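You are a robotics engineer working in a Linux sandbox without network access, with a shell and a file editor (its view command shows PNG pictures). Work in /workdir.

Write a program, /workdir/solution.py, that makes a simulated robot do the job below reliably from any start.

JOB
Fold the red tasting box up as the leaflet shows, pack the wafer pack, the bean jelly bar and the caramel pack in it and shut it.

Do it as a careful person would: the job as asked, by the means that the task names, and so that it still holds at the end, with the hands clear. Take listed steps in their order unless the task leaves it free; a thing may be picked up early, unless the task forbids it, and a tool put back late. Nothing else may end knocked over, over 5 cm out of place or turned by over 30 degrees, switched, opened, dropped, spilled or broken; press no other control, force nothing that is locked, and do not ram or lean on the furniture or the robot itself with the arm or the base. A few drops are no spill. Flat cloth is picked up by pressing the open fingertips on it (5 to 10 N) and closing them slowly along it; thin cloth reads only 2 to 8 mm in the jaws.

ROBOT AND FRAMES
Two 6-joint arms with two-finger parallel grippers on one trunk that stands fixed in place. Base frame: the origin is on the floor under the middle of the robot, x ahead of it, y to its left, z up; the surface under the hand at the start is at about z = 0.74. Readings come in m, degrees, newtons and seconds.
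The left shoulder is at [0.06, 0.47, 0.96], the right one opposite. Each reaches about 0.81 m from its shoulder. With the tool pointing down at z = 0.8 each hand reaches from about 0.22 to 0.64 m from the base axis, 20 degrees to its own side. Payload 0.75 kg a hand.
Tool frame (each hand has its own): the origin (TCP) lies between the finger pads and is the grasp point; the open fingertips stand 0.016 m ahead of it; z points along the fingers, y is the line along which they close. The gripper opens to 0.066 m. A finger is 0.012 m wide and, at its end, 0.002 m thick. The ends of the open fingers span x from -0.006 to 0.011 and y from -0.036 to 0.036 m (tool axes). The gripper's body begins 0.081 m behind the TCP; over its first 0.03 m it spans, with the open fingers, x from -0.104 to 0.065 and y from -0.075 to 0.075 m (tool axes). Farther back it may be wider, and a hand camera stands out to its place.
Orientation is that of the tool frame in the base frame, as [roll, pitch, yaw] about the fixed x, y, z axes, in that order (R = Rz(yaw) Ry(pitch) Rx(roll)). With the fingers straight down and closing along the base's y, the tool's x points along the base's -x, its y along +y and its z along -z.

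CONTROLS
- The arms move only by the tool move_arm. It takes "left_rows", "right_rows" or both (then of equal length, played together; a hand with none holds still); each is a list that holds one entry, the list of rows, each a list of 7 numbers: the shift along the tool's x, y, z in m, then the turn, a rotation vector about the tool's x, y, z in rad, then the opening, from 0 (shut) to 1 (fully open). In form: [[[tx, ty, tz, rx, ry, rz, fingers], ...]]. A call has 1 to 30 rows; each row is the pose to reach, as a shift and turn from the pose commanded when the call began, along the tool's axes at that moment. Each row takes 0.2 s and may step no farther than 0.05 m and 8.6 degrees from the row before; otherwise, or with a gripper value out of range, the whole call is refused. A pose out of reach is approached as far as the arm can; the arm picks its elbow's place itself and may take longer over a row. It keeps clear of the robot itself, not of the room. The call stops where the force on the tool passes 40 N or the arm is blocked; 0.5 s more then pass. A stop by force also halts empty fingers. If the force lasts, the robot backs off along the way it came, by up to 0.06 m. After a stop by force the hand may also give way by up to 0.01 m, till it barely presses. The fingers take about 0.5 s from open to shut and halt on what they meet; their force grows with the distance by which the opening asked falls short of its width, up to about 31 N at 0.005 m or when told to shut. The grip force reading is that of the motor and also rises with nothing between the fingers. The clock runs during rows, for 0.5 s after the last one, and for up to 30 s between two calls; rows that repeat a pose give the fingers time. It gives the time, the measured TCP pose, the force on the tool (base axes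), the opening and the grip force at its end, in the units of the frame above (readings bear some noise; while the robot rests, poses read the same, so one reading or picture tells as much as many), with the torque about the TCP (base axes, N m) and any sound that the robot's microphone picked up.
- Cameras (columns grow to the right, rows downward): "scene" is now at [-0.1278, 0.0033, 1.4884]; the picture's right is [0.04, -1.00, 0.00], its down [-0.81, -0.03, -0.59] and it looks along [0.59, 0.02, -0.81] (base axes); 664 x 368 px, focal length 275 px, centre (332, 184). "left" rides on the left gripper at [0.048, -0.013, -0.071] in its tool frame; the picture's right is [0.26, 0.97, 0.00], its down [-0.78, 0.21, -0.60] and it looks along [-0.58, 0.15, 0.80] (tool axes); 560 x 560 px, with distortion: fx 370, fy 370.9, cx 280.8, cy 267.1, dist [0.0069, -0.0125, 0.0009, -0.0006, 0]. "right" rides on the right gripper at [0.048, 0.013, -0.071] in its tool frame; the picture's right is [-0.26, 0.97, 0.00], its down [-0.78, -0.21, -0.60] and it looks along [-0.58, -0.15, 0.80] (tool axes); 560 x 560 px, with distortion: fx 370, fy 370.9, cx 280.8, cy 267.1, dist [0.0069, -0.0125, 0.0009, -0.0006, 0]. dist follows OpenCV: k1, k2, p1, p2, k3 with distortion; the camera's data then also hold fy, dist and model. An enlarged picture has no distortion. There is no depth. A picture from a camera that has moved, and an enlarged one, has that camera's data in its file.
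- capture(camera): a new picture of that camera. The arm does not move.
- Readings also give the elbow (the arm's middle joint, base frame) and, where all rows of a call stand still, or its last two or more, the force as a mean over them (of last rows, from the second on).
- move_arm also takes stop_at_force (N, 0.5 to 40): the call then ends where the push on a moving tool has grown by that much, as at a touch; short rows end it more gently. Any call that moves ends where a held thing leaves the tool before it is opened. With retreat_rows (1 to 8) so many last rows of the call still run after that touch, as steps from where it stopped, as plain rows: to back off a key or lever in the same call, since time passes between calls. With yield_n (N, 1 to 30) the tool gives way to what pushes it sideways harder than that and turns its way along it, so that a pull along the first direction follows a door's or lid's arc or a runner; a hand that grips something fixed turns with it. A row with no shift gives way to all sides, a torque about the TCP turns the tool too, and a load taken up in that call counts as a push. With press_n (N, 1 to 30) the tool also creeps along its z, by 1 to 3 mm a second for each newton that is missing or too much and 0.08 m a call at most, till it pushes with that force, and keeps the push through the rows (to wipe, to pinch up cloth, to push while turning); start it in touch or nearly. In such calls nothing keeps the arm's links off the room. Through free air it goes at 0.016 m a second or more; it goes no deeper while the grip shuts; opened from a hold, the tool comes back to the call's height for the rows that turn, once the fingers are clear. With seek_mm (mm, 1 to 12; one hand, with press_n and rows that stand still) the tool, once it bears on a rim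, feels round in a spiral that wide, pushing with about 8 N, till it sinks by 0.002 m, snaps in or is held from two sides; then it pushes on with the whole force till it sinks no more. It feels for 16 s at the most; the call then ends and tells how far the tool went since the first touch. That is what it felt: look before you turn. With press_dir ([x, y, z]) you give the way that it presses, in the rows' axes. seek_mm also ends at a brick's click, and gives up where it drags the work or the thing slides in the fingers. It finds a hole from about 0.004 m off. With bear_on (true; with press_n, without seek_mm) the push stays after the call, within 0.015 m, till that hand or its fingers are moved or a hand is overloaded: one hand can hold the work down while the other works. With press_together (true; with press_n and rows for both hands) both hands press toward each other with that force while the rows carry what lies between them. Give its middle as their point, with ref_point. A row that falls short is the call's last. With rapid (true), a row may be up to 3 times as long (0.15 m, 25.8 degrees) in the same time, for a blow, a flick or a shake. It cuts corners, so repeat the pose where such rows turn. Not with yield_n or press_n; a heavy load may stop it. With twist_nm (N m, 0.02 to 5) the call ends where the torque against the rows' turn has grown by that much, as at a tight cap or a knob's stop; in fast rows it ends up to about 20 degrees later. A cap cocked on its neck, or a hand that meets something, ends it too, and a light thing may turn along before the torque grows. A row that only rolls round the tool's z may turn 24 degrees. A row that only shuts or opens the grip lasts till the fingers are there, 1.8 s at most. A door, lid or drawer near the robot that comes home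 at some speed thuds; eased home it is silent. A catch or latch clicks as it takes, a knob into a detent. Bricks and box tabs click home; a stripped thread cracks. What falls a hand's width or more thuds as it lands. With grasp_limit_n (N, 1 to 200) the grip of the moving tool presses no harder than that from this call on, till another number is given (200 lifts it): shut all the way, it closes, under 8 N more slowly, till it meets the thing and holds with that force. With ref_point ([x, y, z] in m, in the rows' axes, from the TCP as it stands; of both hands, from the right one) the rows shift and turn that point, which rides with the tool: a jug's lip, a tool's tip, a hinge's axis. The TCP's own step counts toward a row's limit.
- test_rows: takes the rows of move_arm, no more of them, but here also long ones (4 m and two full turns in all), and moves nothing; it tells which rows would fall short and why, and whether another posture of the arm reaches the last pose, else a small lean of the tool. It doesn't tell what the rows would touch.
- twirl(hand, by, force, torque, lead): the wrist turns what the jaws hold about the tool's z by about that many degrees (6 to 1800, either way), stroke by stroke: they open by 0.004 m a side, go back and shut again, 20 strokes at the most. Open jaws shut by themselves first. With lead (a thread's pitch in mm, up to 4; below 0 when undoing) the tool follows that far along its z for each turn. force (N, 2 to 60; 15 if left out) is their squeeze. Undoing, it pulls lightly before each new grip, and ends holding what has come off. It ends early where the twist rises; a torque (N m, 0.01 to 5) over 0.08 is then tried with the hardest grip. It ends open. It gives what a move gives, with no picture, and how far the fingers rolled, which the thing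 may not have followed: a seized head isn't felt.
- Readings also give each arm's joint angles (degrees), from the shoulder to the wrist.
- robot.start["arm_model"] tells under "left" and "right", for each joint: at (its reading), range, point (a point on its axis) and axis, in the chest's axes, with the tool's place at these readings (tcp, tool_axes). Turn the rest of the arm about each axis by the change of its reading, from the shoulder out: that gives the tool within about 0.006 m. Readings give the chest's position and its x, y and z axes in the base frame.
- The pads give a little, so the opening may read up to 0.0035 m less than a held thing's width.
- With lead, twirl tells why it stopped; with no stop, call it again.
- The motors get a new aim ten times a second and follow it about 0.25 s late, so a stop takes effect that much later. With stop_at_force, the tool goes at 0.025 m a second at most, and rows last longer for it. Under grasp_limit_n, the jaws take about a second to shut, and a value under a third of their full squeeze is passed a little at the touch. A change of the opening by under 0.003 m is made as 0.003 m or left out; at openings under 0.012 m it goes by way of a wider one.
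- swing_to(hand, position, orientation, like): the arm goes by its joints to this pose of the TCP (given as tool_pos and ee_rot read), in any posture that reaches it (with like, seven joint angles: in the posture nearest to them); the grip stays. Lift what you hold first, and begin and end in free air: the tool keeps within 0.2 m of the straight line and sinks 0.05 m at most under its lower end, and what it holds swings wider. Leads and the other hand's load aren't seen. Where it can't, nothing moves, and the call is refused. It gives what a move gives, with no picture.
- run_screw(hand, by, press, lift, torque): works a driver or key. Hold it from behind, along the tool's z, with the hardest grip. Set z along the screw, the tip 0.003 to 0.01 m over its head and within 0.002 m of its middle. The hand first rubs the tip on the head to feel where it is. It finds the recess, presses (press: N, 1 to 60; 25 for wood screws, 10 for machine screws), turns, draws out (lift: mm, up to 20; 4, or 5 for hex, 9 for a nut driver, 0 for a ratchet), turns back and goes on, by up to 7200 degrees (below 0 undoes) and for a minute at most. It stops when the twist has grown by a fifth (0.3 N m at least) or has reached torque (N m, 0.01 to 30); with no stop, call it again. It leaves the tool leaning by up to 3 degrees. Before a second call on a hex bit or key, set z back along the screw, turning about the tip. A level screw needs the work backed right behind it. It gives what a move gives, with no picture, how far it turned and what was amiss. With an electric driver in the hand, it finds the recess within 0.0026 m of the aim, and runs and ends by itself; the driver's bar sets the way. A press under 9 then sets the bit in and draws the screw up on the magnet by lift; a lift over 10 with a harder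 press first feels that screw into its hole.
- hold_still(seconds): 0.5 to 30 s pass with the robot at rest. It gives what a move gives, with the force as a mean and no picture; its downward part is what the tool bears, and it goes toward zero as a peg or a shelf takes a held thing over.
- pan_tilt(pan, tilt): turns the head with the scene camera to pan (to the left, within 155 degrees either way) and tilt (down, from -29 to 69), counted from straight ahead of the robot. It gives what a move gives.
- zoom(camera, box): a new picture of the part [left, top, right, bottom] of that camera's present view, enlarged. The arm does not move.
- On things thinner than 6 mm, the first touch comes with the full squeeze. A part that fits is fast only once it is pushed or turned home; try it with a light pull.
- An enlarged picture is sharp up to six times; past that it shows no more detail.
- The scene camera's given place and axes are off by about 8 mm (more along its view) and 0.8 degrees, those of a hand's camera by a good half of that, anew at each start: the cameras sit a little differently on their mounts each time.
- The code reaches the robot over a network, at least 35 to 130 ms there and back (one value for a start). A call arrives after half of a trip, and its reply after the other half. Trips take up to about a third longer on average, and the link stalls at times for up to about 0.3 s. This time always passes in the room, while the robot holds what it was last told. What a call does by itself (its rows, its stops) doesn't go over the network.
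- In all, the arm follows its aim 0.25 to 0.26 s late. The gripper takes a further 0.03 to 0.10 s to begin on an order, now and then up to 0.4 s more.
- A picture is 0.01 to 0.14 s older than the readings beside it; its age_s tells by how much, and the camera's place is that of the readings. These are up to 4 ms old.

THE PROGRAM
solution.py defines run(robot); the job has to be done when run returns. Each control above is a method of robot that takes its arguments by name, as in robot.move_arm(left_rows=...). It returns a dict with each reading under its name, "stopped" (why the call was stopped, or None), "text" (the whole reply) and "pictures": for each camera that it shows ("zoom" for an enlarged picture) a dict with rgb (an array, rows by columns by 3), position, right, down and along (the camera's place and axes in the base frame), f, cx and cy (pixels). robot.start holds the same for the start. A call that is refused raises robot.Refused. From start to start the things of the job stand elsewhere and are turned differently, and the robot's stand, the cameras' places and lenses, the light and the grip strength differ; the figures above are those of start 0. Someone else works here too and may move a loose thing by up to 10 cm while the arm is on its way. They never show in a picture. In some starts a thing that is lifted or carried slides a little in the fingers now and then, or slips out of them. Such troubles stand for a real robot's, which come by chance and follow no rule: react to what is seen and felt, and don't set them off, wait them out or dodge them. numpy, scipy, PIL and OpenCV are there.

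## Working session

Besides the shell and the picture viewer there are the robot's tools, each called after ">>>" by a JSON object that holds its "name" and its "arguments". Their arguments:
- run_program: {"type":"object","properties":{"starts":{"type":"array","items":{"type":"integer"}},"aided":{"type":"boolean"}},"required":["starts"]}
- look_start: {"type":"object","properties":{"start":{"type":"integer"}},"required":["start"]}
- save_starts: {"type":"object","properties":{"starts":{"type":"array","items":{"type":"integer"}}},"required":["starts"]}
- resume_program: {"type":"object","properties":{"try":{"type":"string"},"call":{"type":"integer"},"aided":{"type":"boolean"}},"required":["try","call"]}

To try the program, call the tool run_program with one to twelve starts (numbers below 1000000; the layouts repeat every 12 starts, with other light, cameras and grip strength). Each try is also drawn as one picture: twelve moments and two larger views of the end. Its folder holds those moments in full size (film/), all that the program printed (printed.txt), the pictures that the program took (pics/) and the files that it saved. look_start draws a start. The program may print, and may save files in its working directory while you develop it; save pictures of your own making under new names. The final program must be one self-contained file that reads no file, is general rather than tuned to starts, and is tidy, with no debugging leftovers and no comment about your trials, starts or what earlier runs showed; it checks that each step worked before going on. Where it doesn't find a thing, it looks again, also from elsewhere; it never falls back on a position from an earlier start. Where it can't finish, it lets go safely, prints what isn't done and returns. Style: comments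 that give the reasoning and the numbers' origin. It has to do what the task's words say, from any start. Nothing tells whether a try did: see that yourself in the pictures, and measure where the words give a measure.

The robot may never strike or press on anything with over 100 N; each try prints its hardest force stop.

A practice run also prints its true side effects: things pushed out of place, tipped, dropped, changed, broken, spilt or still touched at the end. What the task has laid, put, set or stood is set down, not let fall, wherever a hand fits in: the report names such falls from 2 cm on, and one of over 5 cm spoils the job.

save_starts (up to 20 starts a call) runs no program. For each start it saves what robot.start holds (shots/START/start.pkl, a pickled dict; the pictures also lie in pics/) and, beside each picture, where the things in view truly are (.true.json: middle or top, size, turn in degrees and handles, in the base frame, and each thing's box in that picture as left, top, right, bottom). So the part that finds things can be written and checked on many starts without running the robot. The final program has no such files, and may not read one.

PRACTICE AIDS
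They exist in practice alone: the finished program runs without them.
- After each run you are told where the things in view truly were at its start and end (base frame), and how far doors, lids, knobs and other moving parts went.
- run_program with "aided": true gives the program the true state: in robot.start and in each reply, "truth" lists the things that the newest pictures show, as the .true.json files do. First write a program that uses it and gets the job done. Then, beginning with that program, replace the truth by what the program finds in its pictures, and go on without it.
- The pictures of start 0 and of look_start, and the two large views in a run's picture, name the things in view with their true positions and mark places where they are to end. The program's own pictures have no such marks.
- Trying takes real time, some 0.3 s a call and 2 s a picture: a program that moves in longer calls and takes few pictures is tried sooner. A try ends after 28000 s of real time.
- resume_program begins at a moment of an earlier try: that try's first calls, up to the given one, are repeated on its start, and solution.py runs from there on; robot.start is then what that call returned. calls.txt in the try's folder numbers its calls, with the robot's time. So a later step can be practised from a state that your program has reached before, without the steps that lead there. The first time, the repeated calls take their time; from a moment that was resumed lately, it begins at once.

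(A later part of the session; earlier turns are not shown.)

```bash
cd /workdir; cat dev/rig.py dev/hull.py dry.py
```

```text
FRICTION=np.radians([0.2,0.68,0.44,0.12,0.12,0.18])
STIFF=np.array([60,265,227,15,37,10.])
TIP=0.016; GAP=0.066
def sag(h,q):
    p,R,pts,ax=chain(h,q); G=np.array([0,0,-1.]); hand=0.55*R[:,2]-0.12*R[:,0]
    out=np.zeros(6)
    out[1]=2.55*ax[1]@np.cross(pts[3]-pts[1],G)+0.15*ax[1]@np.cross(hand,G)
    out[2]=1.5*ax[2]@np.cross(pts[3]-pts[2],G)+0.15*ax[2]@np.cross(hand,G)
    out[3]=1.1*ax[3]@np.cross(hand,G); out[4]=0.9*ax[4]@np.cross(hand,G); out[5]=0.1*ax[5]@np.cross(R[:,0],G)
    return np.radians(out)
class Arm:
    def __init__(s,h):
        s.h=h; s.cal=np.zeros(18); s.grip=1.0; s.fric=np.zeros(6); s.trim=np.zeros(6); s.force=np.zeros(3); s.push=np.zeros(6); s.at=0.0; s.width=None
    def true(s,q,cal=None):
        c=s.cal if cal is None else cal
        p,R=fk(s.h,q+np.radians(c[:6])); B=rotv(np.radians(c[9:12]))
        return SH[s.h]+B@(p-SH[s.h])+c[6:9]/1000,B@R
    def solve(s,p,R,near,strict=True):
        B=rotv(np.radians(s.cal[9:12])); dq=np.radians(s.cal[:6])
        q=ik(s.h,SH[s.h]+B.T@(p-s.cal[6:9]/1000-SH[s.h]),B.T@R,None if near is None else near+dq)
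        if not strict: return None if q is None else q-dq
        if q is None or np.any(q-dq<QLO) or np.any(q-dq>QHI): raise ValueError(f'{s.h} cannot reach {p} {None if q is None else np.degrees(q)}')
        return q-dq
    def within(s,p,R,near):
        tip=p+TIP*R[:,2]; axis=unit(np.cross(R[:,2],tip-SH[s.h]))
        for lean in range(40):
            L=rotv(axis*np.radians(lean))@R; q=s.solve(tip-TIP*L[:,2],L,near,False)
            if q is not None and q[1]<np.radians(67) and q[2]>np.radians(24):
                if np.any(q<QLO) or np.any(q>QHI): break
                return q,lean
        raise ValueError(f'{s.h} hand cannot reach {p}')
    def plan(s,poses,most=6):
        best=None
        for flip in (1,-1):
            try:
                q,worst=s.within(*poses[0][:2],None)
                if flip<0: q=s.within(*poses[0][:2],np.array([*q[:3],q[3]-np.pi*np.sign(q[3]),-q[4],q[5]-np.pi*np.sign(q[5])]))[0]
                Q=[q]
                for (p0,R0,*_),(p,R,*_) in zip(poses,poses[1:]):
                    w=logr(R0.T@R); n=1+int(np.linalg.norm(w)/0.15+np.linalg.norm(p-p0)/0.05)
                    for j in range(1,n+1): q,lean=s.within(p0+(p-p0)*j/n,R0@rotv(w*j/n),Q[-1]); Q.append(q); worst=max(worst,lean)
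            except ValueError: continue
            Q=np.array(Q); room=np.degrees(np.minimum(Q-QLO,QHI-Q).min(0))
            if worst>most or np.abs(np.diff(Q,axis=0)).max(initial=0)>1: continue
            cost=worst**2+np.sum(np.maximum(0,np.array([10,10,15,20,15,15])-room)**2)/10+np.maximum(0,25-np.degrees(np.abs(Q[:,4]).min()))**2/10+np.degrees(np.abs(Q[:,[3,5]]).max(0)).sum()/50
            if best is None or cost<best[0]: best=(cost,Q[0])
        return best
class Rig:
    def __init__(s,robot):
        s.robot=robot; s.r=robot.start; s.arm={h:Arm(h) for h in HANDS}; s.n=0; s.log=[]; s.last=robot.start
        for h,a in s.arm.items():
            a.q=s.q(h); a.cmd=s.read(h); a.goal=a.true(a.q)
    def call(s,name,**k):
        r=getattr(s.robot,name)(**k); s.n+=1
        if 'left_tool_pos' in r: s.r=r
        if r.get('stopped'): print('STOPPED',s.n,r['stopped'])
        for kk in r:
            if 'sound' in kk or 'hear' in kk or 'reach' in kk: print('NOTE',s.n,kk,r[kk])
        s.log.append((s.n,name,{h:(a.cmd,a.q.copy()) for h,a in s.arm.items()},{a:b for a,b in r.items() if a!='pictures'}))
        s.last=r
        if any('reach' in kk for kk in r): s.save(); raise ValueError('out of reach')
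        return r
    def read(s,h):
        return np.array(s.r[h+'_tool_pos']),Rot.from_euler('xyz',s.r[h+'_ee_rot'],degrees=True).as_matrix()
    def q(s,h): return joints(s.r,h)
    def pose(s,h):
        q=s.q(h); p,R=s.arm[h].true(q)
        return p+s.read(h)[0]-fk(h,q)[0],R
    def swing(s,h,p,R,near=None):
        a=s.arm[h]; q=a.within(np.array(p,float),R,near)[0]
        a.fric=FRICTION*np.clip((q-s.q(h))/FRICTION,-1,1); a.q=q; a.goal=(np.array(p,float),R); a.trim[:]=0
        qc=q-sag(h,q)+a.fric; a.cmd=fk(h,qc)
        return s.call('swing_to',hand=h,position=a.cmd[0].tolist(),orientation=Rot.from_matrix(a.cmd[1]).as_euler('xyz',degrees=True).tolist(),like=like(h,qc))
    def move(s,paths,step=0.025,turn=6.0,**k):
        hs=list(paths); seq={h:[] for h in hs}
        for i in range(len(paths[hs[0]])):
            n=1
            for h in hs:
                p,R,g=paths[h][i][:3]; a=s.arm[h]
                n=max(n,int(np.ceil(np.linalg.norm(p-a.goal[0])/step-1e-6)),int(np.ceil(np.degrees(np.linalg.norm(logr(a.goal[1].T@R)))/turn-1e-6)))
            for h in hs:
                a=s.arm[h]; p,R,g=paths[h][i][:3]; F0=a.force; F=np.array(paths[h][i][3],float) if len(paths[h][i])>3 else F0; p0,R0=a.goal; g0=a.grip; w=logr(R0.T@R)
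                if g is None: g=g0
                for j in range(1,n+1):
                    q=a.within(p0+(p-p0)*j/n,R0@rotv(w*j/n),a.q)[0]
                    a.fric=np.clip(a.fric+4*(q-a.q),-FRICTION,FRICTION); a.q=q
                    pp,RR,pts,ax=chain(h,q); push=np.cross(ax,pp+TIP*RR[:,2]+a.at*GAP/2*(a.width or g0+(g-g0)*j/n)*RR[:,1]-pts)@(F0+(F-F0)*j/n)/STIFF
                    a.fric=np.clip(a.fric+2*(push-a.push),-FRICTION,FRICTION); a.push=push
                    seq[h].append((*fk(h,q-sag(h,q)+a.fric+a.trim+push),g0+(g-g0)*j/n))
                a.goal=(np.array(p,float),R); a.grip=g; a.force=F
        fine={h:[(*s.arm[h].cmd,seq[h][0][2])] for h in hs}
        for row in zip(*seq.values()):
            steps=[(fine[h][-1],x,logr(fine[h][-1][1].T@x[1])) for h,x in zip(hs,row)]
            n=1+int(max(max(np.linalg.norm(b[0]-a[0])/0.048,np.degrees(np.linalg.norm(w))/8.4) for a,b,w in steps))
            for h,(a,b,w) in zip(hs,steps): fine[h]+=[(a[0]+(b[0]-a[0])*j/n,a[1]@rotv(w*j/n),a[2]+(b[2]-a[2])*j/n) for j in range(1,n+1)]
        seq={h:x[1:] for h,x in fine.items()}
        for i in range(0,len(seq[hs[0]]),30):
            rows={}
            for h in hs:
                p0,R0=s.arm[h].cmd; part=seq[h][i:i+30]
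                rows[h+'_rows']=[[[*map(float,R0.T@(p-p0)),*map(float,logr(R0.T@R)),float(np.clip(g,0,1))] for p,R,g in part]]
                s.arm[h].cmd=part[-1][:2]
            r=s.call('move_arm',**rows,**k)
            if r['stopped']:
                for h in hs:
                    a=s.arm[h]; a.cmd=s.read(h); a.q=s.q(h); a.goal=s.pose(h); a.force=np.zeros(3); a.push=np.zeros(6); a.fric=np.zeros(6)
                break
        return r
    def go(s,h,p,R=None,g=None,F=None,**k):
        return s.move({h:[(np.array(p,float),s.arm[h].goal[1] if R is None else R,g,s.arm[h].force if F is None else F)]},**k)
    def settle(s,h,gain=1.0):
        a=s.arm[h]; p,R=s.read(h); a.trim=np.clip(a.trim+gain*(a.q-ik(h,p,R,a.q)),-0.03,0.03)
    def show(s,h,tag=''):
        p,R=s.pose(h); pc,Rc=s.arm[h].goal
        print(s.n,tag,h[0],'e',*np.round((p-pc)*1000,1),'r',*np.round(np.degrees(logr(Rc.T@R))).astype(int),'F',*np.round(s.r[h+'_contact_force']).astype(int),'w',round(s.r[h+'_grip_width']*1000,1),s.r[h+'_gripper_force'],s.truth())
    def truth(s):
        out=''
        for t in s.last.get('truth',[]):
            if t['name']=='red tasting box': out=f"B{t['centre'][0]*1000:.0f},{t['centre'][1]*1000:.0f},{t['centre'][2]*1000-741:.0f},{t['yaw']:.0f},t{t['tilt']}"+out
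            if 'now' in t and abs(t['now'])>1.5: out+=f" {t['name'][16:].replace('left','N').replace('right','F')}={t['now']:.0f}"
        return out
    def zoom_at(s,cam,P,half):
        d=np.asarray(P)-cam['position']; z=d@cam['along']
        x=cam['cx']+cam['f']*(d@cam['right'])/z; y=cam['cy']+cam['f']*(d@cam['down'])/z
        w=half*cam['f']/z; hh=w*368/664
        return s.call('zoom',camera='scene',box=[float(x-w),float(y-hh),float(x+w),float(y+hh)])['pictures']['zoom']
    def save(s): pickle.dump(s.log,open('log.pkl','wb'))
from scipy.spatial import ConvexHull
def _block(x0,x1,y0,y1,z0,z1): return [(x,y,z) for x in(x0,x1) for y in(y0,y1) for z in(z0,z1)]
def _solid(corners,pitch=6.0):
    V=np.array(corners,float); H=ConvexHull(V); P=[V]
    for i,j in {tuple(sorted((t[k],t[k-1]))) for t in H.simplices for k in range(3)}:
        P.append(np.linspace(V[i],V[j],2+int(np.linalg.norm(V[i]-V[j])/pitch))[1:-1])
    return np.unique(H.equations.round(6),axis=0)/[1,1,1,1000],np.vstack(P)/1000
BODY={'rail':_solid(_block(-22,22,-76,76,-103,-72),10),'wrist':_solid(_block(-40,30,-35,35,-215,-85),14),
      'housing':_solid(_block(-118,-40,-27,27,-145,-95),12),'camera':_solid(_block(22,63,-27,27,-92,-69),10)}
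FINGER=_solid(_block(-6,6,0,2.5,16,16)+_block(-22,22,5,27,-35,-35)+_block(-29,29,7,28,-72,-55))
def hand_parts(p,R,w):
    out={n:(R,p,*b) for n,b in BODY.items()}
    out['f+']=(R,p+R[:,1]*w/2,*FINGER); out['f-']=(R*[1,-1,1],p-R[:,1]*w/2,*FINGER)
    return out
def gap_to(part,P):
    R,p,E,_=part; return (((P-p)@R)@E[:,:3].T+E[:,3]).max(1).min()
def points_of(part): R,p,_,P=part; return P@R.T+p
def hands_gap(A,B):
    PA=np.vstack([points_of(x) for x in A.values()]); PB=np.vstack([points_of(x) for x in B.values()])
    return min(min(gap_to(x,PB) for x in A.values()),min(gap_to(x,PA) for x in B.values()))
def room_gap(A):
    P=np.vstack([points_of(x) for n,x in A.items() if n[0]!='f'])
    return (P[:,2]-0.743).min(),np.maximum(P[:,0]-0.18,P[:,2]-0.846).min()
def _sheet(poly,pitch=5.0):
    V=np.array(poly,float); P=[np.linspace(a,b,2+int(np.linalg.norm(a-b)/2.5)) for a,b in zip(V,np.roll(V,1,0))]
    G=np.mgrid[V[:,0].min():V[:,0].max():pitch,V[:,1].min():V[:,1].max():pitch].reshape(2,-1).T
    P.append(G[[cv2.pointPolygonTest(V.astype(np.float32),(float(x),float(y)),False)>0 for x,y in G]])
    P=np.vstack(P); return np.column_stack([P,np.zeros(len(P))])/1000
SHEETS={n:_sheet(x[3]) for n,x in PANELS.items()}
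def card_gaps(A,frames,names=None):
    out={}
    for n in names or frames:
        R,p=frames[n]; P=SHEETS[n]@R.T+p
        for k,x in A.items(): out[k,n]=gap_to(x,P)-T2
    return out
# dry run of solution.py against a kinematic mock: python3 dry.py START [RUN CALL]
import sys,pickle,json,glob,copy,numpy as np,runpy,os
S=runpy.run_path('solution.py')
from scipy.spatial.transform import Rotation as Rot
class Mock:
    class Refused(Exception): pass
    def __init__(s,start,run=None,call=None):
        s.start=pickle.load(open(f'shots/{start}/start.pkl','rb'))
        s.start['truth']=json.load(open(f'shots/{start}/pics/000_scene.true.json'))['things']
        if run:
            for e in pickle.load(open(glob.glob(f'runs/{run}_*')[0]+'/log.pkl','rb')):
                if e[0]<=int(call): s.start.update(e[3])
        s.r=dict(s.start); s.q={h:S['joints'](s.r,h) for h in S['HANDS']}; s.cmd={h:S['fk'](h,s.q[h]) for h in s.q}; s.m={h:[] for h in s.q}
    def put(s,h,p,R,near,g=None):
        q=S['ik'](h,p,R,near); assert q is not None,(h,p)
        if np.abs(q-near).max()>0.5: print('JUMP',h,np.degrees(near).round(),np.degrees(q).round())
        s.cmd[h]=(p,R); s.q[h]=q; s.m[h].append(np.degrees(q)); qq=q+S['sag'](h,q); p,R=S['fk'](h,qq)
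        s.r[h+'_tool_pos']=list(p); s.r[h+'_ee_rot']=list(Rot.from_matrix(R).as_euler('xyz',degrees=True)); s.r[h+'_joint angles']=S['like'](h,qq)
        if g is not None: s.r[h+'_grip_width']=g*0.066
    bad={}
    def out(s): s.r['stopped']=None; return dict(s.r)
    def swing_to(s,hand,position,orientation,like):
        s.put(hand,np.array(position),Rot.from_euler('xyz',orientation,degrees=True).as_matrix(),np.radians(np.delete(like,2))*S['SIGN'][hand]); return s.out()
    def move_arm(s,**k):
        for h in s.q:
            if h+'_rows' in k:
                p0,R0=s.cmd[h]; last=np.zeros(3); lr=np.eye(3); assert len(k[h+'_rows'][0])<=30
                for r in k[h+'_rows'][0]:
                    r=np.array(r); M=S['rotv'](r[3:6]); f=3 if k.get('rapid') else 1
                    assert np.linalg.norm(r[:3]-last)<=0.05*f,'step'; assert np.degrees(np.linalg.norm(S['logr'](lr.T@M)))<=8.6*f,'turn'
                    last,lr=r[:3],M; s.put(h,p0+R0@r[:3],R0@M,s.q[h],r[6])
        return s.out()
    def __getattr__(s,n):
        def f(**k):
            o=s.out(); o['pictures']=dict(s.start['pictures'],zoom=s.start['pictures']['scene']); return o
        return f
m=Mock(*sys.argv[1:]); S['run'].__globals__['DRY']=True
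_move=S['Rig'].move
def move(g,paths,**k):
    last={h:(*g.arm[h].goal,g.arm[h].grip) for h in S['HANDS']}
    for i in range(len(next(iter(paths.values())))):
        new={h:paths[h][i][:3] if h in paths else last[h] for h in last}
        for f in (0.5,1):
            A={}
            for h in last:
                (p0,R0,g0),(p,R,g1)=last[h],new[h]; w=g.arm[h].width or (g0 if g1 is None else g0+(g1-g0)*f)
                A[h]=S['hand_parts'](p0+(p-p0)*f,R0@S['rotv'](S['logr'](R0.T@R)*f),w*0.066)
            v={'hands':S['hands_gap'](*A.values())}
            for h in paths: v['table '+h],v['plate '+h]=S['room_gap'](A[h])
            for kk,x in v.items():
                if x<0.008: key=(g.n+1,kk); m.bad[key]=min(m.bad.get(key,99),round(x*1000))
        last={h:(x[0],x[1],last[h][2] if x[2] is None else x[2]) for h,x in new.items()}
    return _move(g,paths,**k)
S['Rig'].move=move
os.chdir('/tmp')
import io,contextlib
buf=io.StringIO()
try:
    with contextlib.redirect_stdout(buf): S['run'](m)
finally:
    print('\n'.join(l for l in buf.getvalue().splitlines() if 'JUMP' in l or 'PLAN' in l)[:1500])
    print('tight',m.bad)
    for h in m.m:
        if m.m[h]: print(h,'min',np.min(m.m[h],0).round(),'max',np.max(m.m[h],0).round())
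print('dry ok')
```

```bash
cd /workdir; cat dev/box.py
```

```text
Z=np.array([0,0,1.])
TRUE={'left side':'near','right side':'far','left back ear':'near_b','right back ear':'far_b','left front ear':'near_f','right front ear':'far_f','front wall':'front','wall top':'rim','inner wall':'inner','back wall':'back','lid':'lid','left lid wing':'near_w','right lid wing':'far_w','lid flap':'flap'}
MID={'near':(-91.5,0),'far':(91.5,0),'near_b':(-116.8,78.2),'far_b':(116.8,78.2),'near_f':(-116.8,-78.2),'far_f':(116.8,-78.2),'front':(0,-81.5),'rim':(0,-130.6),'inner':(0,-137.5),'back':(0,81.5),'lid':(0,130.6),'near_w':(-87.1,207.4),'far_w':(87.1,207.4),'flap':(0,283.6)}
QUIET={}
class Box:
    def __init__(s): s.p=np.zeros(3); s.R=np.eye(3); s.ang={n:0.0 for n in HINGES}
    def frames(s,**ang): return panel_frames(s.R,s.p,{**s.ang,**ang})
    def at(s,u,v,z=0,panel='floor',**ang):
        R,p=s.frames(**ang)[panel]; return p+R@np.array([u,v,z])/1000
    def crease(s,name,along,**ang):
        par,pt,ax,_=PANELS[name]; R,p=s.frames(**ang)[par]; ax=np.array(ax,float)
        c=np.array([pt[0],pt[1],0])+np.abs(ax)*along
        return p+R@c/1000,R@np.cross(Z,ax),R[:,2],R@ax
    def from_truth(s,truth):
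        A=[];B=[]; piv={}
        for t in truth:
            if t['name']=='red tasting box': c=np.array(t['centre']); yaw=t['yaw']; s.tilt=t['tilt']
            n=TRUE.get(t['name'][16:])
            if n: s.ang[n]=t['now']; piv[n]=t['pivot']
        F=panel_frames(np.eye(3),np.zeros(3),s.ang)
        for n,pv in piv.items():
            R,p=F[n]; A.append((p+R@np.array([*MID[n],0])/1000)[:2]); B.append(pv[:2])
        if len(A)<3: s.p=np.zeros(3); return
        A=np.array(A);B=np.array(B); a=A-A.mean(0); b=B-B.mean(0)
        th=np.arctan2((a[:,0]*b[:,1]-a[:,1]*b[:,0]).sum(),(a*b).sum()); s.R=rz(th)
        s.p=np.array([*(B.mean(0)-s.R[:2,:2]@A.mean(0)),0.7415])
    def __str__(s): return f"{s.p[0]*1000:.0f},{s.p[1]*1000:.0f},{np.degrees(np.arctan2(s.R[1,0],s.R[0,0])):.1f} "+' '.join(f'{n}={a:.0f}' for n,a in s.ang.items() if abs(a-QUIET.get(n,0))>1.5)
class Way:
    def __init__(s,h,keys,cost=0.0,**more): s.h=h; s.keys=keys; s.cost=cost; s.checked=False; s.__dict__.update(more)
    def parts(s): return [hand_parts(p,R,g*GAP) for p,R,g,*_ in s.keys]
def tight(gap,want=0.010): return max(0,1000*(want-gap))**2/4
class Job:
    def __init__(s,robot):
        globals()['JOB']=s; s.g=g=Rig(robot); s.box=Box()
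        for h in HANDS: g.arm[h].cal=np.array(CAL[h]); g.arm[h].goal=g.pose(h)
        g.truth=s.state
        s.cam=g.call('capture',camera='scene')['pictures']['scene']; s.look()
    def state(s):
        s.seen=Box(); s.seen.ang=dict(getattr(s,'lastang',s.box.ang)); s.seen.from_truth(s.g.last.get('truth',[])); s.lastang=s.seen.ang
        return str(s.seen)
    def look(s):
        s.state()
        if s.seen.p[2]: s.box=s.seen
    def park(s,*hands):
        for h in hands or HANDS:
            spot=np.array([0.30,0.47 if h=='left' else -0.45,0.98])
            if np.linalg.norm(s.g.arm[h].goal[0]-spot)>0.01: s.rise(h); s.g.swing(h,spot,DOWN)
    def above(s,h,p,R,q,z=0.88):
        for k in (0.3,.6,1,1.5):
            top=np.array([*(p[:2]+k*0.1*unit(SH[h][:2]-p[:2])),max(z,p[2])])
            try: s.g.arm[h].solve(top,R,q); return top
            except ValueError: pass
        raise ValueError('no way up')
    def rise(s,h):
        a=s.g.arm[h]; p,R=a.goal
        if p[2]<0.875: s.g.go(h,s.above(h,p,R,a.q),R,F=np.zeros(3),step=0.03)
    def reachable(s,ways):
        out=[]
        for w in ways:
            r=s.g.arm[w.h].plan(w.keys)
            if r: w.cost+=r[0]; w.q=r[1]; out.append(w)
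        if not out: raise ValueError('no way to reach')
        return sorted(out,key=lambda w:w.cost)
    def check(s,w):
        if not w.checked:
            w.checked=True; w.solids=w.parts()
            w.cost+=max(sum(tight(x) for x in room_gap(A)) for A in w.solids)
            for F in getattr(w,'avoid',()):
                w.cost+=max(tight(min(card_gaps(A,F).values(),default=1),0.006) for A in w.solids)
        return w.cost
    def choose(s,ways):
        best=None
        for w in s.reachable(ways):
            if best and w.cost>=best.cost: break
            if s.check(w)<(best.cost if best else np.inf): best=w
        s.tell(best); return best
    def pair(s,first,second):
        best=(np.inf,); second=s.reachable(second)
        for _,a,b in sorted(((a.cost+b.cost,a,b) for a in s.reachable(first) for b in second),key=lambda x:x[0]):
            if _>=best[0]: break
            cost=s.check(a)+s.check(b)
            if cost<best[0]:
                gap=min(hands_gap(A,B) for A in a.solids for B in b.solids); cost+=tight(gap,0.02)
                if cost<best[0]: best=(cost,a,b,gap)
        print('PLAN gap',round(best[3]*1000),round(best[0])); return best[1],best[2],best[0]
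    def tell(s,w): R=w.keys[-1][1]; print('PLAN',w.h,round(w.cost,1),getattr(w,'tag',''),'z',R[:,2].round(1),'x',R[:,0].round(1))
    def enter(s,*ways):
        g=s.g
        for w in ways:
            p,R,grip=w.keys[0][:3]; s.rise(w.h); g.arm[w.h].width=None; g.arm[w.h].at=0
            g.swing(w.h,s.above(w.h,p,R,w.q),R,w.q)
        g.move({w.h:[(w.keys[0][0]+Z*max(0,0.84-w.keys[0][0][2]),*w.keys[0][1:3]),w.keys[0][:3]] for w in ways},step=0.03,grasp_limit_n=200)
        for w in ways: g.settle(w.h)
def tipped(tip,R,w=0.0,side=0):
    return tip-TIP*R[:,2]-side*w/2*R[:,1],R,w/GAP
def holds(J,h,spots,away,panel='floor',leans=(0,10,20,30,40),w=0.05,avoid=(),rolls=(0,180)):
    ways=[]; b=J.box
    for i,(u,v) in enumerate(spots):
        for lean in leans:
            for roll in rolls:
                a=np.radians(lean); R=frame(-Z*np.cos(a)-away*np.sin(a),np.cross(Z,away))@rz(np.radians(roll))
                tip=b.at(u,v); tip[2]=0.743+0.006*np.sin(a)
                ways.append(Way(h,[tipped(tip+Z*0.006,R,w),tipped(tip,R,w)],2*i+lean/10,tag=(u,v,lean,roll),avoid=avoid))
    return ways
def press(J,w,N=10):
    J.g.move({w.h:[(*w.keys[1],-Z*k*N) for k in(0,.5,1)]},step=0.008)
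def unpress(J,w):
    J.g.move({w.h:[(*w.keys[1],np.zeros(3)),(w.keys[1][0]+Z*0.02,*w.keys[1][1:]),(w.keys[1][0]+Z*0.07,*w.keys[1][1:])]},step=0.03)
def leaning(n,up,phi,lean,toward,sign):
    a,l=np.radians([phi,lean]); y=n*np.cos(a)+up*np.sin(a); z=n*np.sin(a)-up*np.cos(a)
    return frame(z*np.cos(l)-toward*np.sin(l),sign*y)
# panel: outward direction in the flat blank, distance of its free edge, creases that bend
EDGE={'near':((-1,0),140.8),'far':((1,0),140.8),'near_w':((-1,0),128),'far_w':((1,0),128),'flap':((0,1),324),'inner':((0,-1),183.8)}
OPEN=0.045
class Pad(Way):
    def __init__(s,J,h,name,along,lean,toward,sign,cost,states):
        s.box=b=J.box; s.name=name; s.lean=lean; s.toward=toward; s.sign=sign; s.tag=(along,lean)
        d,far=EDGE[name]; s.d=np.array([*d,0.]); s.edge=(s.d*far+np.abs(s.d[[1,0,2]])*along)/1000; s.n=b.R@s.d
        keys=[s.at({},out=7,rise=12),s.at({},out=7)]+[s.at(x) for x in states]
        if s.slope({})<4: keys.append(s.lift(LIFT[name]))
        Way.__init__(s,h,keys,cost)
    def place(s,ang):
        R,p=s.box.frames(**ang)[s.name]; return p+R@s.edge-T2*R[:,2],R@s.d,R[:,2]
    def slope(s,ang):
        e=s.place(ang)[1]; return (np.degrees(np.arctan2(e[2],e@s.n))+45)%360-45
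    def at(s,ang,out=0,rise=0,deep=12,phi=None):
        E,e,m=s.place(ang); th=s.slope(ang); w=np.interp(th,(50,110),(OPEN,0.014)); phi=-6 if phi is None else phi; f=np.radians(phi)
        R=leaning(s.n,Z,phi,s.lean,s.toward,s.sign); z=s.n*np.sin(f)-Z*np.cos(f); y=s.n*np.cos(f)+Z*np.sin(f)
        low=0.740+0.005*abs(R[2,0])
        tip=E+z*min(deep/1000,(E[2]-low)/np.cos(f)) if th-phi<90 else E-e*deep/1000
        return tipped(tip+(out*y+rise*Z)/1000,R,w,s.sign)
    def lift(s,ang,out=0,rise=0):
        p,R,g=s.at({},out,rise); E0=s.place({})[0]; E=s.place(ang)[0]
        turn=rotv(np.cross(s.n,Z)*np.radians(0.7*min(30,s.slope(ang)-s.slope({}))))
        return E+turn@(p-E0),turn@R,g
    def force(s,ang,along,across):
        _,e,m=s.place(ang); return -along*e+across*m
LIFT={'near':{'near':30},'far':{'far':30},'near_w':{'near_w':30},'far_w':{'far_w':30},'flap':{'flap':30},'inner':{'front':7,'rim':19,'inner':17}}
def pads(J,h,name,spots,leans,toward,states):
    return [Pad(J,h,name,along,lean,toward,sign,2*i+abs(lean)/3,states) for i,along in enumerate(spots) for lean in leans for sign in (1,-1)]
def between(a,b,f): return {k:a[k]+(b[k]-a[k])*f for k in b}
def sprung(ang,now): return {k:max(now[k],0.58*(x-12)) for k,x in ang.items()}
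def report(J,S,t):
    g=J.g; J.state(); p,R=g.pose(S.h); tip=p+TIP*R[:,2]+S.sign*g.r[S.h+'_grip_width']/2*R[:,1]; Rf,pf=J.seen.frames()[S.name]; x=((tip-pf)@Rf-S.edge)*1000
    print(g.n,t,'r%.1f ov%.1f'%(x@S.d,1.5-x[2]),'f',g.r[S.h+'_gripper_force'],'e',*np.round((p-g.arm[S.h].goal[0])*1000).astype(int),J.seen)
def braced(J,S,H,way,**k):
    way=[x if len(x)>3 else (*x,np.zeros(3)) for x in way]
    return J.g.move({S.h:way,H.h:[(*H.keys[1],-H.N*Z-0.55*x[3]*[1,1,0]) for x in way]},**k)
def prise(J,S,H,N=17):
    g=J.g; top=LIFT[S.name]; now={k:J.box.ang[k] for k in top}; zero=np.zeros(3)
    for i in range(2):
        braced(J,S,H,[S.at({},4,3),(*S.at({},3),-5*Z),(*S.at({}),-4*Z-3*S.n),(*S.at({}),-4*Z-10*S.n),(*S.at({}),-4*Z-N*S.n)],step=0.01); report(J,S,'load')
        way=[between(now,top,f) for f in(.25,.5,.75,1)]
        braced(J,S,H,[(*S.lift(x),S.force(x,N,min(3,1.5*(j+1)))) for j,x in enumerate(way)],turn=8); report(J,S,'lift')
        held=g.r[S.h+'_gripper_force']>2
        braced(J,S,H,[(*S.lift(x),S.force(x,n if held else 0,0)) for x,n in zip(way[-2::-1],(12,8,3))]+[S.lift(way[0],7,2),S.at({},7,4)],turn=8); report(J,S,'down')
        if held: break
    J.box.ang.update(sprung({k:x-4 for k,x in top.items()},now))
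def sweep(J,S,H,states):
    g=J.g; now={k:J.box.ang[k] for k in states[0]}; way=[]; N=np.interp(S.slope({}),(8,20,60),(14,7,2))
    braced(J,S,H,[S.at({},6),(*S.at({},3),-3*Z*(S.slope({})<12)),(*S.at({}),-N*S.n)],step=0.01); report(J,S,'touch')
    for a,b in zip([now]+states,states):
        n=1+int(abs(S.slope(b)-S.slope(a))/11); part=[between(a,b,(j+1)/n) for j in range(n)]; way+=part
        braced(J,S,H,[(*S.at(x),S.force(x,np.interp(S.slope(x),(20,70),(N,0)),3.5)) for x in part]); report(J,S,[round(x) for x in b.values()])
    return way
def ease(J,S,H,way):
    rest=S.slope(sprung(way[-1],J.box.ang)); back=[x for x in way[::-1] if S.slope(x)>rest-12]
    braced(J,S,H,[S.at(x) for x in back[2:-1:2]+back[-1:]]+[S.at(back[-1],6),S.at(back[-1],6,30)]); report(J,S,'off')
def turn_up(J,S,H,states):
    flat=S.place({})[0][2]<0.744
    J.enter(H,S); H.N=22 if flat else 16; press(J,H,H.N); J.g.arm[S.h].at=S.sign
    if flat: prise(J,S,H)
    return sweep(J,S,H,states)
def standing(J,*states,but=()):
    return [{k:F for k,F in J.box.frames(**x).items() if k not in but and F[0][2,2]<0.97} for x in states]
def fold_side(J,name):
    U,V=J.box.R[:,0],J.box.R[:,1]; s=1 if name=='far' else -1; states=[{name:x} for x in(50,100,142) if x>J.box.ang[name]]
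    avoid=[x for x in standing(J,{},states[-1]) if x]; best=None
    for h,o,k in(('left','right',1),('right','left',-1)):
        try: pair=J.pair(pads(J,h,name,(k*45,k*60),(0,10,20,30),k*V,states),[w for away in(-k*V,unit(-k*V-s*U)) for w in holds(J,o,[(-s*20,-k*25),(-s*20,-k*45)],away,avoid=avoid)])
        except ValueError: continue
        if best is None or pair[2]<best[2]: best=pair
    S,H,_=best; J.tell(S); J.tell(H)
    way=turn_up(J,S,H,states); x={name:148}
    J.g.move({S.h:[(*S.at(x),S.force(x,0,8))]}); J.g.call('hold_still',seconds=12); J.g.show(S.h,'dwell')
    ease(J,S,H,way); unpress(J,H)
def fold_lid_part(J,name,top):
    b=J.box; U,V=b.R[:,0],b.R[:,1]; states=[{name:x} for x in(50,100,top) if x>b.ang[name]]; avoid=standing(J,{},states[-1])
    back=unit([*(SH['right']-b.at(0,190))[:2],0]); s={'near_w':-1,'far_w':1,'flap':0}[name]
    ways=pads(J,'left',name,(235,250) if s else (0,),(0,8) if s else (0,),V if s else U,states)
    spots=[(-s*u,v) for u in (20,45) for v in(195,175)] if s else [(0,190),(0,180)]
    S,H,_=J.pair(ways,[w for away in(-V,back) for w in holds(J,'right',spots,away,leans=(30,38),w=0.04 if s else 0,avoid=avoid,rolls=(0,180) if s else range(0,360,45))]); J.tell(S); J.tell(H)
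    way=turn_up(J,S,H,states); J.g.call('hold_still',seconds=10); J.g.show(S.h,'dwell')
    ease(J,S,H,way); unpress(J,H)
class Pinch(Way):
    def __init__(s,J,h,name,point,into,sign,cost,states,w=0.04,back=0.025):
        s.box=J.box; s.name=name; s.point=np.array([*point,0])/1000; s.into=unit([*into,0]); s.sign=sign; s.states=states; s.tag=(point,into,sign)
        Way.__init__(s,h,[s.at(states[0],w,back)]+[s.at(states[0],w)]+[s.at(x) for x in states[1:]],cost)
    def at(s,ang,w=0.0,back=0.0):
        R,p=s.box.frames(**ang)[s.name]; z=R@s.into
        return p+R@s.point-back*z,frame(z,s.sign*R[:,2]),w/GAP
def steps(a,b,by=12):
    n=1+int(max(abs(b[k]-a[k]) for k in b)/by); return [between(a,b,(j+1)/n) for j in range(n)]
def fold_ear(J,name,top=147):
    g=J.g; b=J.box; V=b.R[:,1]; k=1 if name.endswith('b') else -1; h,o=('left','right') if k>0 else('right','left')
    side=name[:-2]; s=1 if side=='far' else -1; rest=0.63*(top-12)
    states=[{side:88,name:x} for x in(b.ang[name],50,100,top)]
    ways=[Pinch(J,h,name,(s*138,k*(78.2+36)),(-s*np.cos(t),k*np.sin(t)),sign,abs(t)*20,states,w=0.05) for t in np.radians((0,8,-8)) for sign in(1,-1)]
    S,H,_=J.pair(ways,holds(J,o,[(0,-k*40),(0,-k*60),(-s*30,-k*50)],-k*V,avoid=standing(J,{}))); J.tell(S); J.tell(H)
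    J.enter(H,S); press(J,H,10)
    g.move({h:[S.keys[1]]}); g.move({h:[S.at(states[0])]},grasp_limit_n=20); g.arm[h].width=0.05
    for a,c in zip(states,states[1:]): g.move({h:[S.at(x) for x in steps(a,c)]},turn=8)
    g.call('hold_still',seconds=8); end={side:88,name:rest}
    g.move({h:[S.at(x) for x in steps(states[-1],end)]},turn=8); g.arm[h].width=None
    g.move({h:[S.at(end,0.035),S.at(end,0.035,0.024)]}); g.show(h,'off'); unpress(J,H)
CHAIN=('front','rim','inner')
def chain_at(*a): return dict(zip(CHAIN,a))
def raise_front(J):
    U,V=J.box.R[:,0],J.box.R[:,1]; states=[chain_at(*a) for a in((30,20,18),(60,25,22),(88,32,28))]
    S,H,_=J.pair(pads(J,'right','inner',(0,),(0,10),U,states),holds(J,'left',[(0,20),(0,45),(0,65)],V,w=0.02,avoid=standing(J,{}))); J.tell(S); J.tell(H)
    ease(J,S,H,turn_up(J,S,H,states)); unpress(J,H)
class Roll(Way):
    def __init__(s,J,h,sign):
        s.box=J.box; s.sign=sign; now={k:J.box.ang[k] for k in CHAIN}
        s.stages=[(now,-25,52,42),(chain_at(88,26,22),-25,52,42),(chain_at(88,60,25),-25,60,42),(chain_at(88,95,26),-15,60,42),(chain_at(89,97,45),-5,48,42),(chain_at(89,97,62),2,34,42)]
        first=s.at(*s.stages[0],out=10)
        Way.__init__(s,h,[(first[0]+Z*0.02,*first[1:]),first]+[s.at(*x) for x in s.stages[1:]]+[tipped(s.box.at(0,-78,9),leaning(-s.box.R[:,1],Z,0,0,Z,sign))])
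    def at(s,ang,phi,w,r,out=0):
        F,p=s.box.frames(**ang)['inner']; V=s.box.R[:,1]; m=F[:,2]; R=leaning(-V,Z,phi,0,V,s.sign); point=p+F@np.array([0,-0.1375-r/1000,-T2])
        tip=point-m*0.02; P=SHEETS['inner']@F.T+p; lead='f-' if s.sign>0 else 'f+'
        for i in range(6): tip=tip+m*(gap_to(hand_parts(*tipped(tip,R,w/1000,-s.sign)[:2],w/1000)[lead],P)-T2)
        return tipped(tip-m*out/1000,R,w/1000,-s.sign)
def roll_front(J):
    g=J.g; V=J.box.R[:,1]
    S,H,_=J.pair([Roll(J,'right',sign) for sign in(1,-1)],holds(J,'left',[(0,20),(0,35),(0,50),(0,65)],V,w=0.02,avoid=standing(J,{}))); J.tell(S); J.tell(H)
    J.enter(H,S); press(J,H,16); h=S.h; g.arm[h].at=-S.sign; g.move({h:[S.keys[1]]})
    def show(t):
        p,R=g.pose(h); tip=p+TIP*R[:,2]-S.sign*g.r[h+'_grip_width']/2*R[:,1]; J.state(); F,o=J.seen.frames()['inner']
        g.show(h,f'{t} r{-((tip-o)@F)[1]*1000-137.5:.1f} z{tip[2]*1000-743:.1f}')
    for (a,*x0),(c,*x1) in zip(S.stages,S.stages[1:]):
        n=1+int(abs(sum(c.values())-sum(a.values()))/12); way=[]
        for f in np.arange(1,n+1)/n:
            x=between(a,c,f); m=J.box.frames(**x)['inner'][0][:,2]
            way.append((*S.at(x,*(np.array(x0)*(1-f)+np.array(x1)*f)),m*np.interp(sum(x.values()),(60,90,200),(1,3,4.5))))
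        g.move({h:way}); show(list(c.values()))
    p,R,w=S.keys[-2]; tip=J.box.at(0,-73,12); g.arm[h].width=0.2
    def rock(phi): return tipped(tip,leaning(-V,Z,phi,0,Z,S.sign))
    g.move({h:[(*rock(2),-4*V-3*Z)]*3},grasp_limit_n=200); show('shut'); tip=J.box.at(0,-77,12)
    for phi in(-12,4,-12,4):
        r=g.move({h:[(*rock(phi),0*Z)]*2},turn=4); show(phi)
        if phi>0 and g.r[h+'_grip_width']<0.0105: break
    p,R,_=rock(0)
    g.move({h:[(p,R,0,-6*Z),(p,R,0,-6*Z)]}); show('down'); g.arm[h].width=None
    g.move({h:[(p,R,0,0*Z),(p,R,0.4)]}); show('open')
    g.move({h:[(p+Z*0.05,R,0.6)]}); g.show(h,'up'); unpress(J,H)
def shift(J,x,y,yaw):
    g=J.g; b=J.box; goal=Box(); goal.p=np.array([x,y,b.p[2]]); goal.R=rz(np.radians(yaw)); ways=[]; up={'near':max(88,b.ang['near'])}
    for h in HANDS:
        for sign in(1,-1):
            S=Pinch(J,h,'near',(-138,0),(1,0),sign,0,[up]); S.box=goal; S.keys+=[S.at(up),S.at(up,0.04),S.at(up,0.04,0.025)]; ways.append(S)
    S=J.choose(ways); J.enter(S); g.move({S.h:[S.keys[1]]}); g.move({S.h:[(*S.keys[1][:2],0)]},grasp_limit_n=20); g.arm[S.h].width=0.05
    g.move({S.h:[S.keys[2]]},step=0.015,turn=4); g.settle(S.h); g.move({S.h:[S.keys[2]]}); g.show(S.h,'shift'); g.arm[S.h].width=None
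    g.move({S.h:S.keys[3:]})
def drag(J,x,y,yaw):
    g=J.g
    for i in range(2):
        J.look(); b=J.box; goal=Box(); goal.p=np.array([x,y,b.p[2]]); goal.R=rz(np.radians(yaw))
        if max(np.linalg.norm(b.at(0,v)-goal.at(0,v)) for v in(-100,250))<0.015: return
        ways=[J.choose([Way(h,[tipped(k.at(-30,v,1.5+dz),frame(-Z,k.R[:,1]),GAP) for k,dz in((b,15),(b,0),(goal,0),(goal,15))])]) for h,v in(('left',230),('right',-110))]
        J.enter(*ways)
        g.move({w.h:[(*w.keys[1],[0,0,0]),(*w.keys[1],-Z*4),(w.keys[2][0]+0.006*unit(w.keys[2][0]-w.keys[1][0]),*w.keys[2][1:]),(*w.keys[2],[0,0,0]),w.keys[3]] for w in ways},step=0.012); g.show('left','drag')
def see(J):
    J.park(); J.g.zoom_at(J.cam,J.box.at(0,60),0.33); J.look(); print(J.g.n,'SEE',J.box)
def resumed(robot,**ang):
    J=Job(robot); J.lastang.update(ang); QUIET.update(ang)
    for h in HANDS:
        p,R=J.g.pose(h); J.g.swing(h,p+Z*0.01,R,J.g.q(h))
    see(J); return J
```

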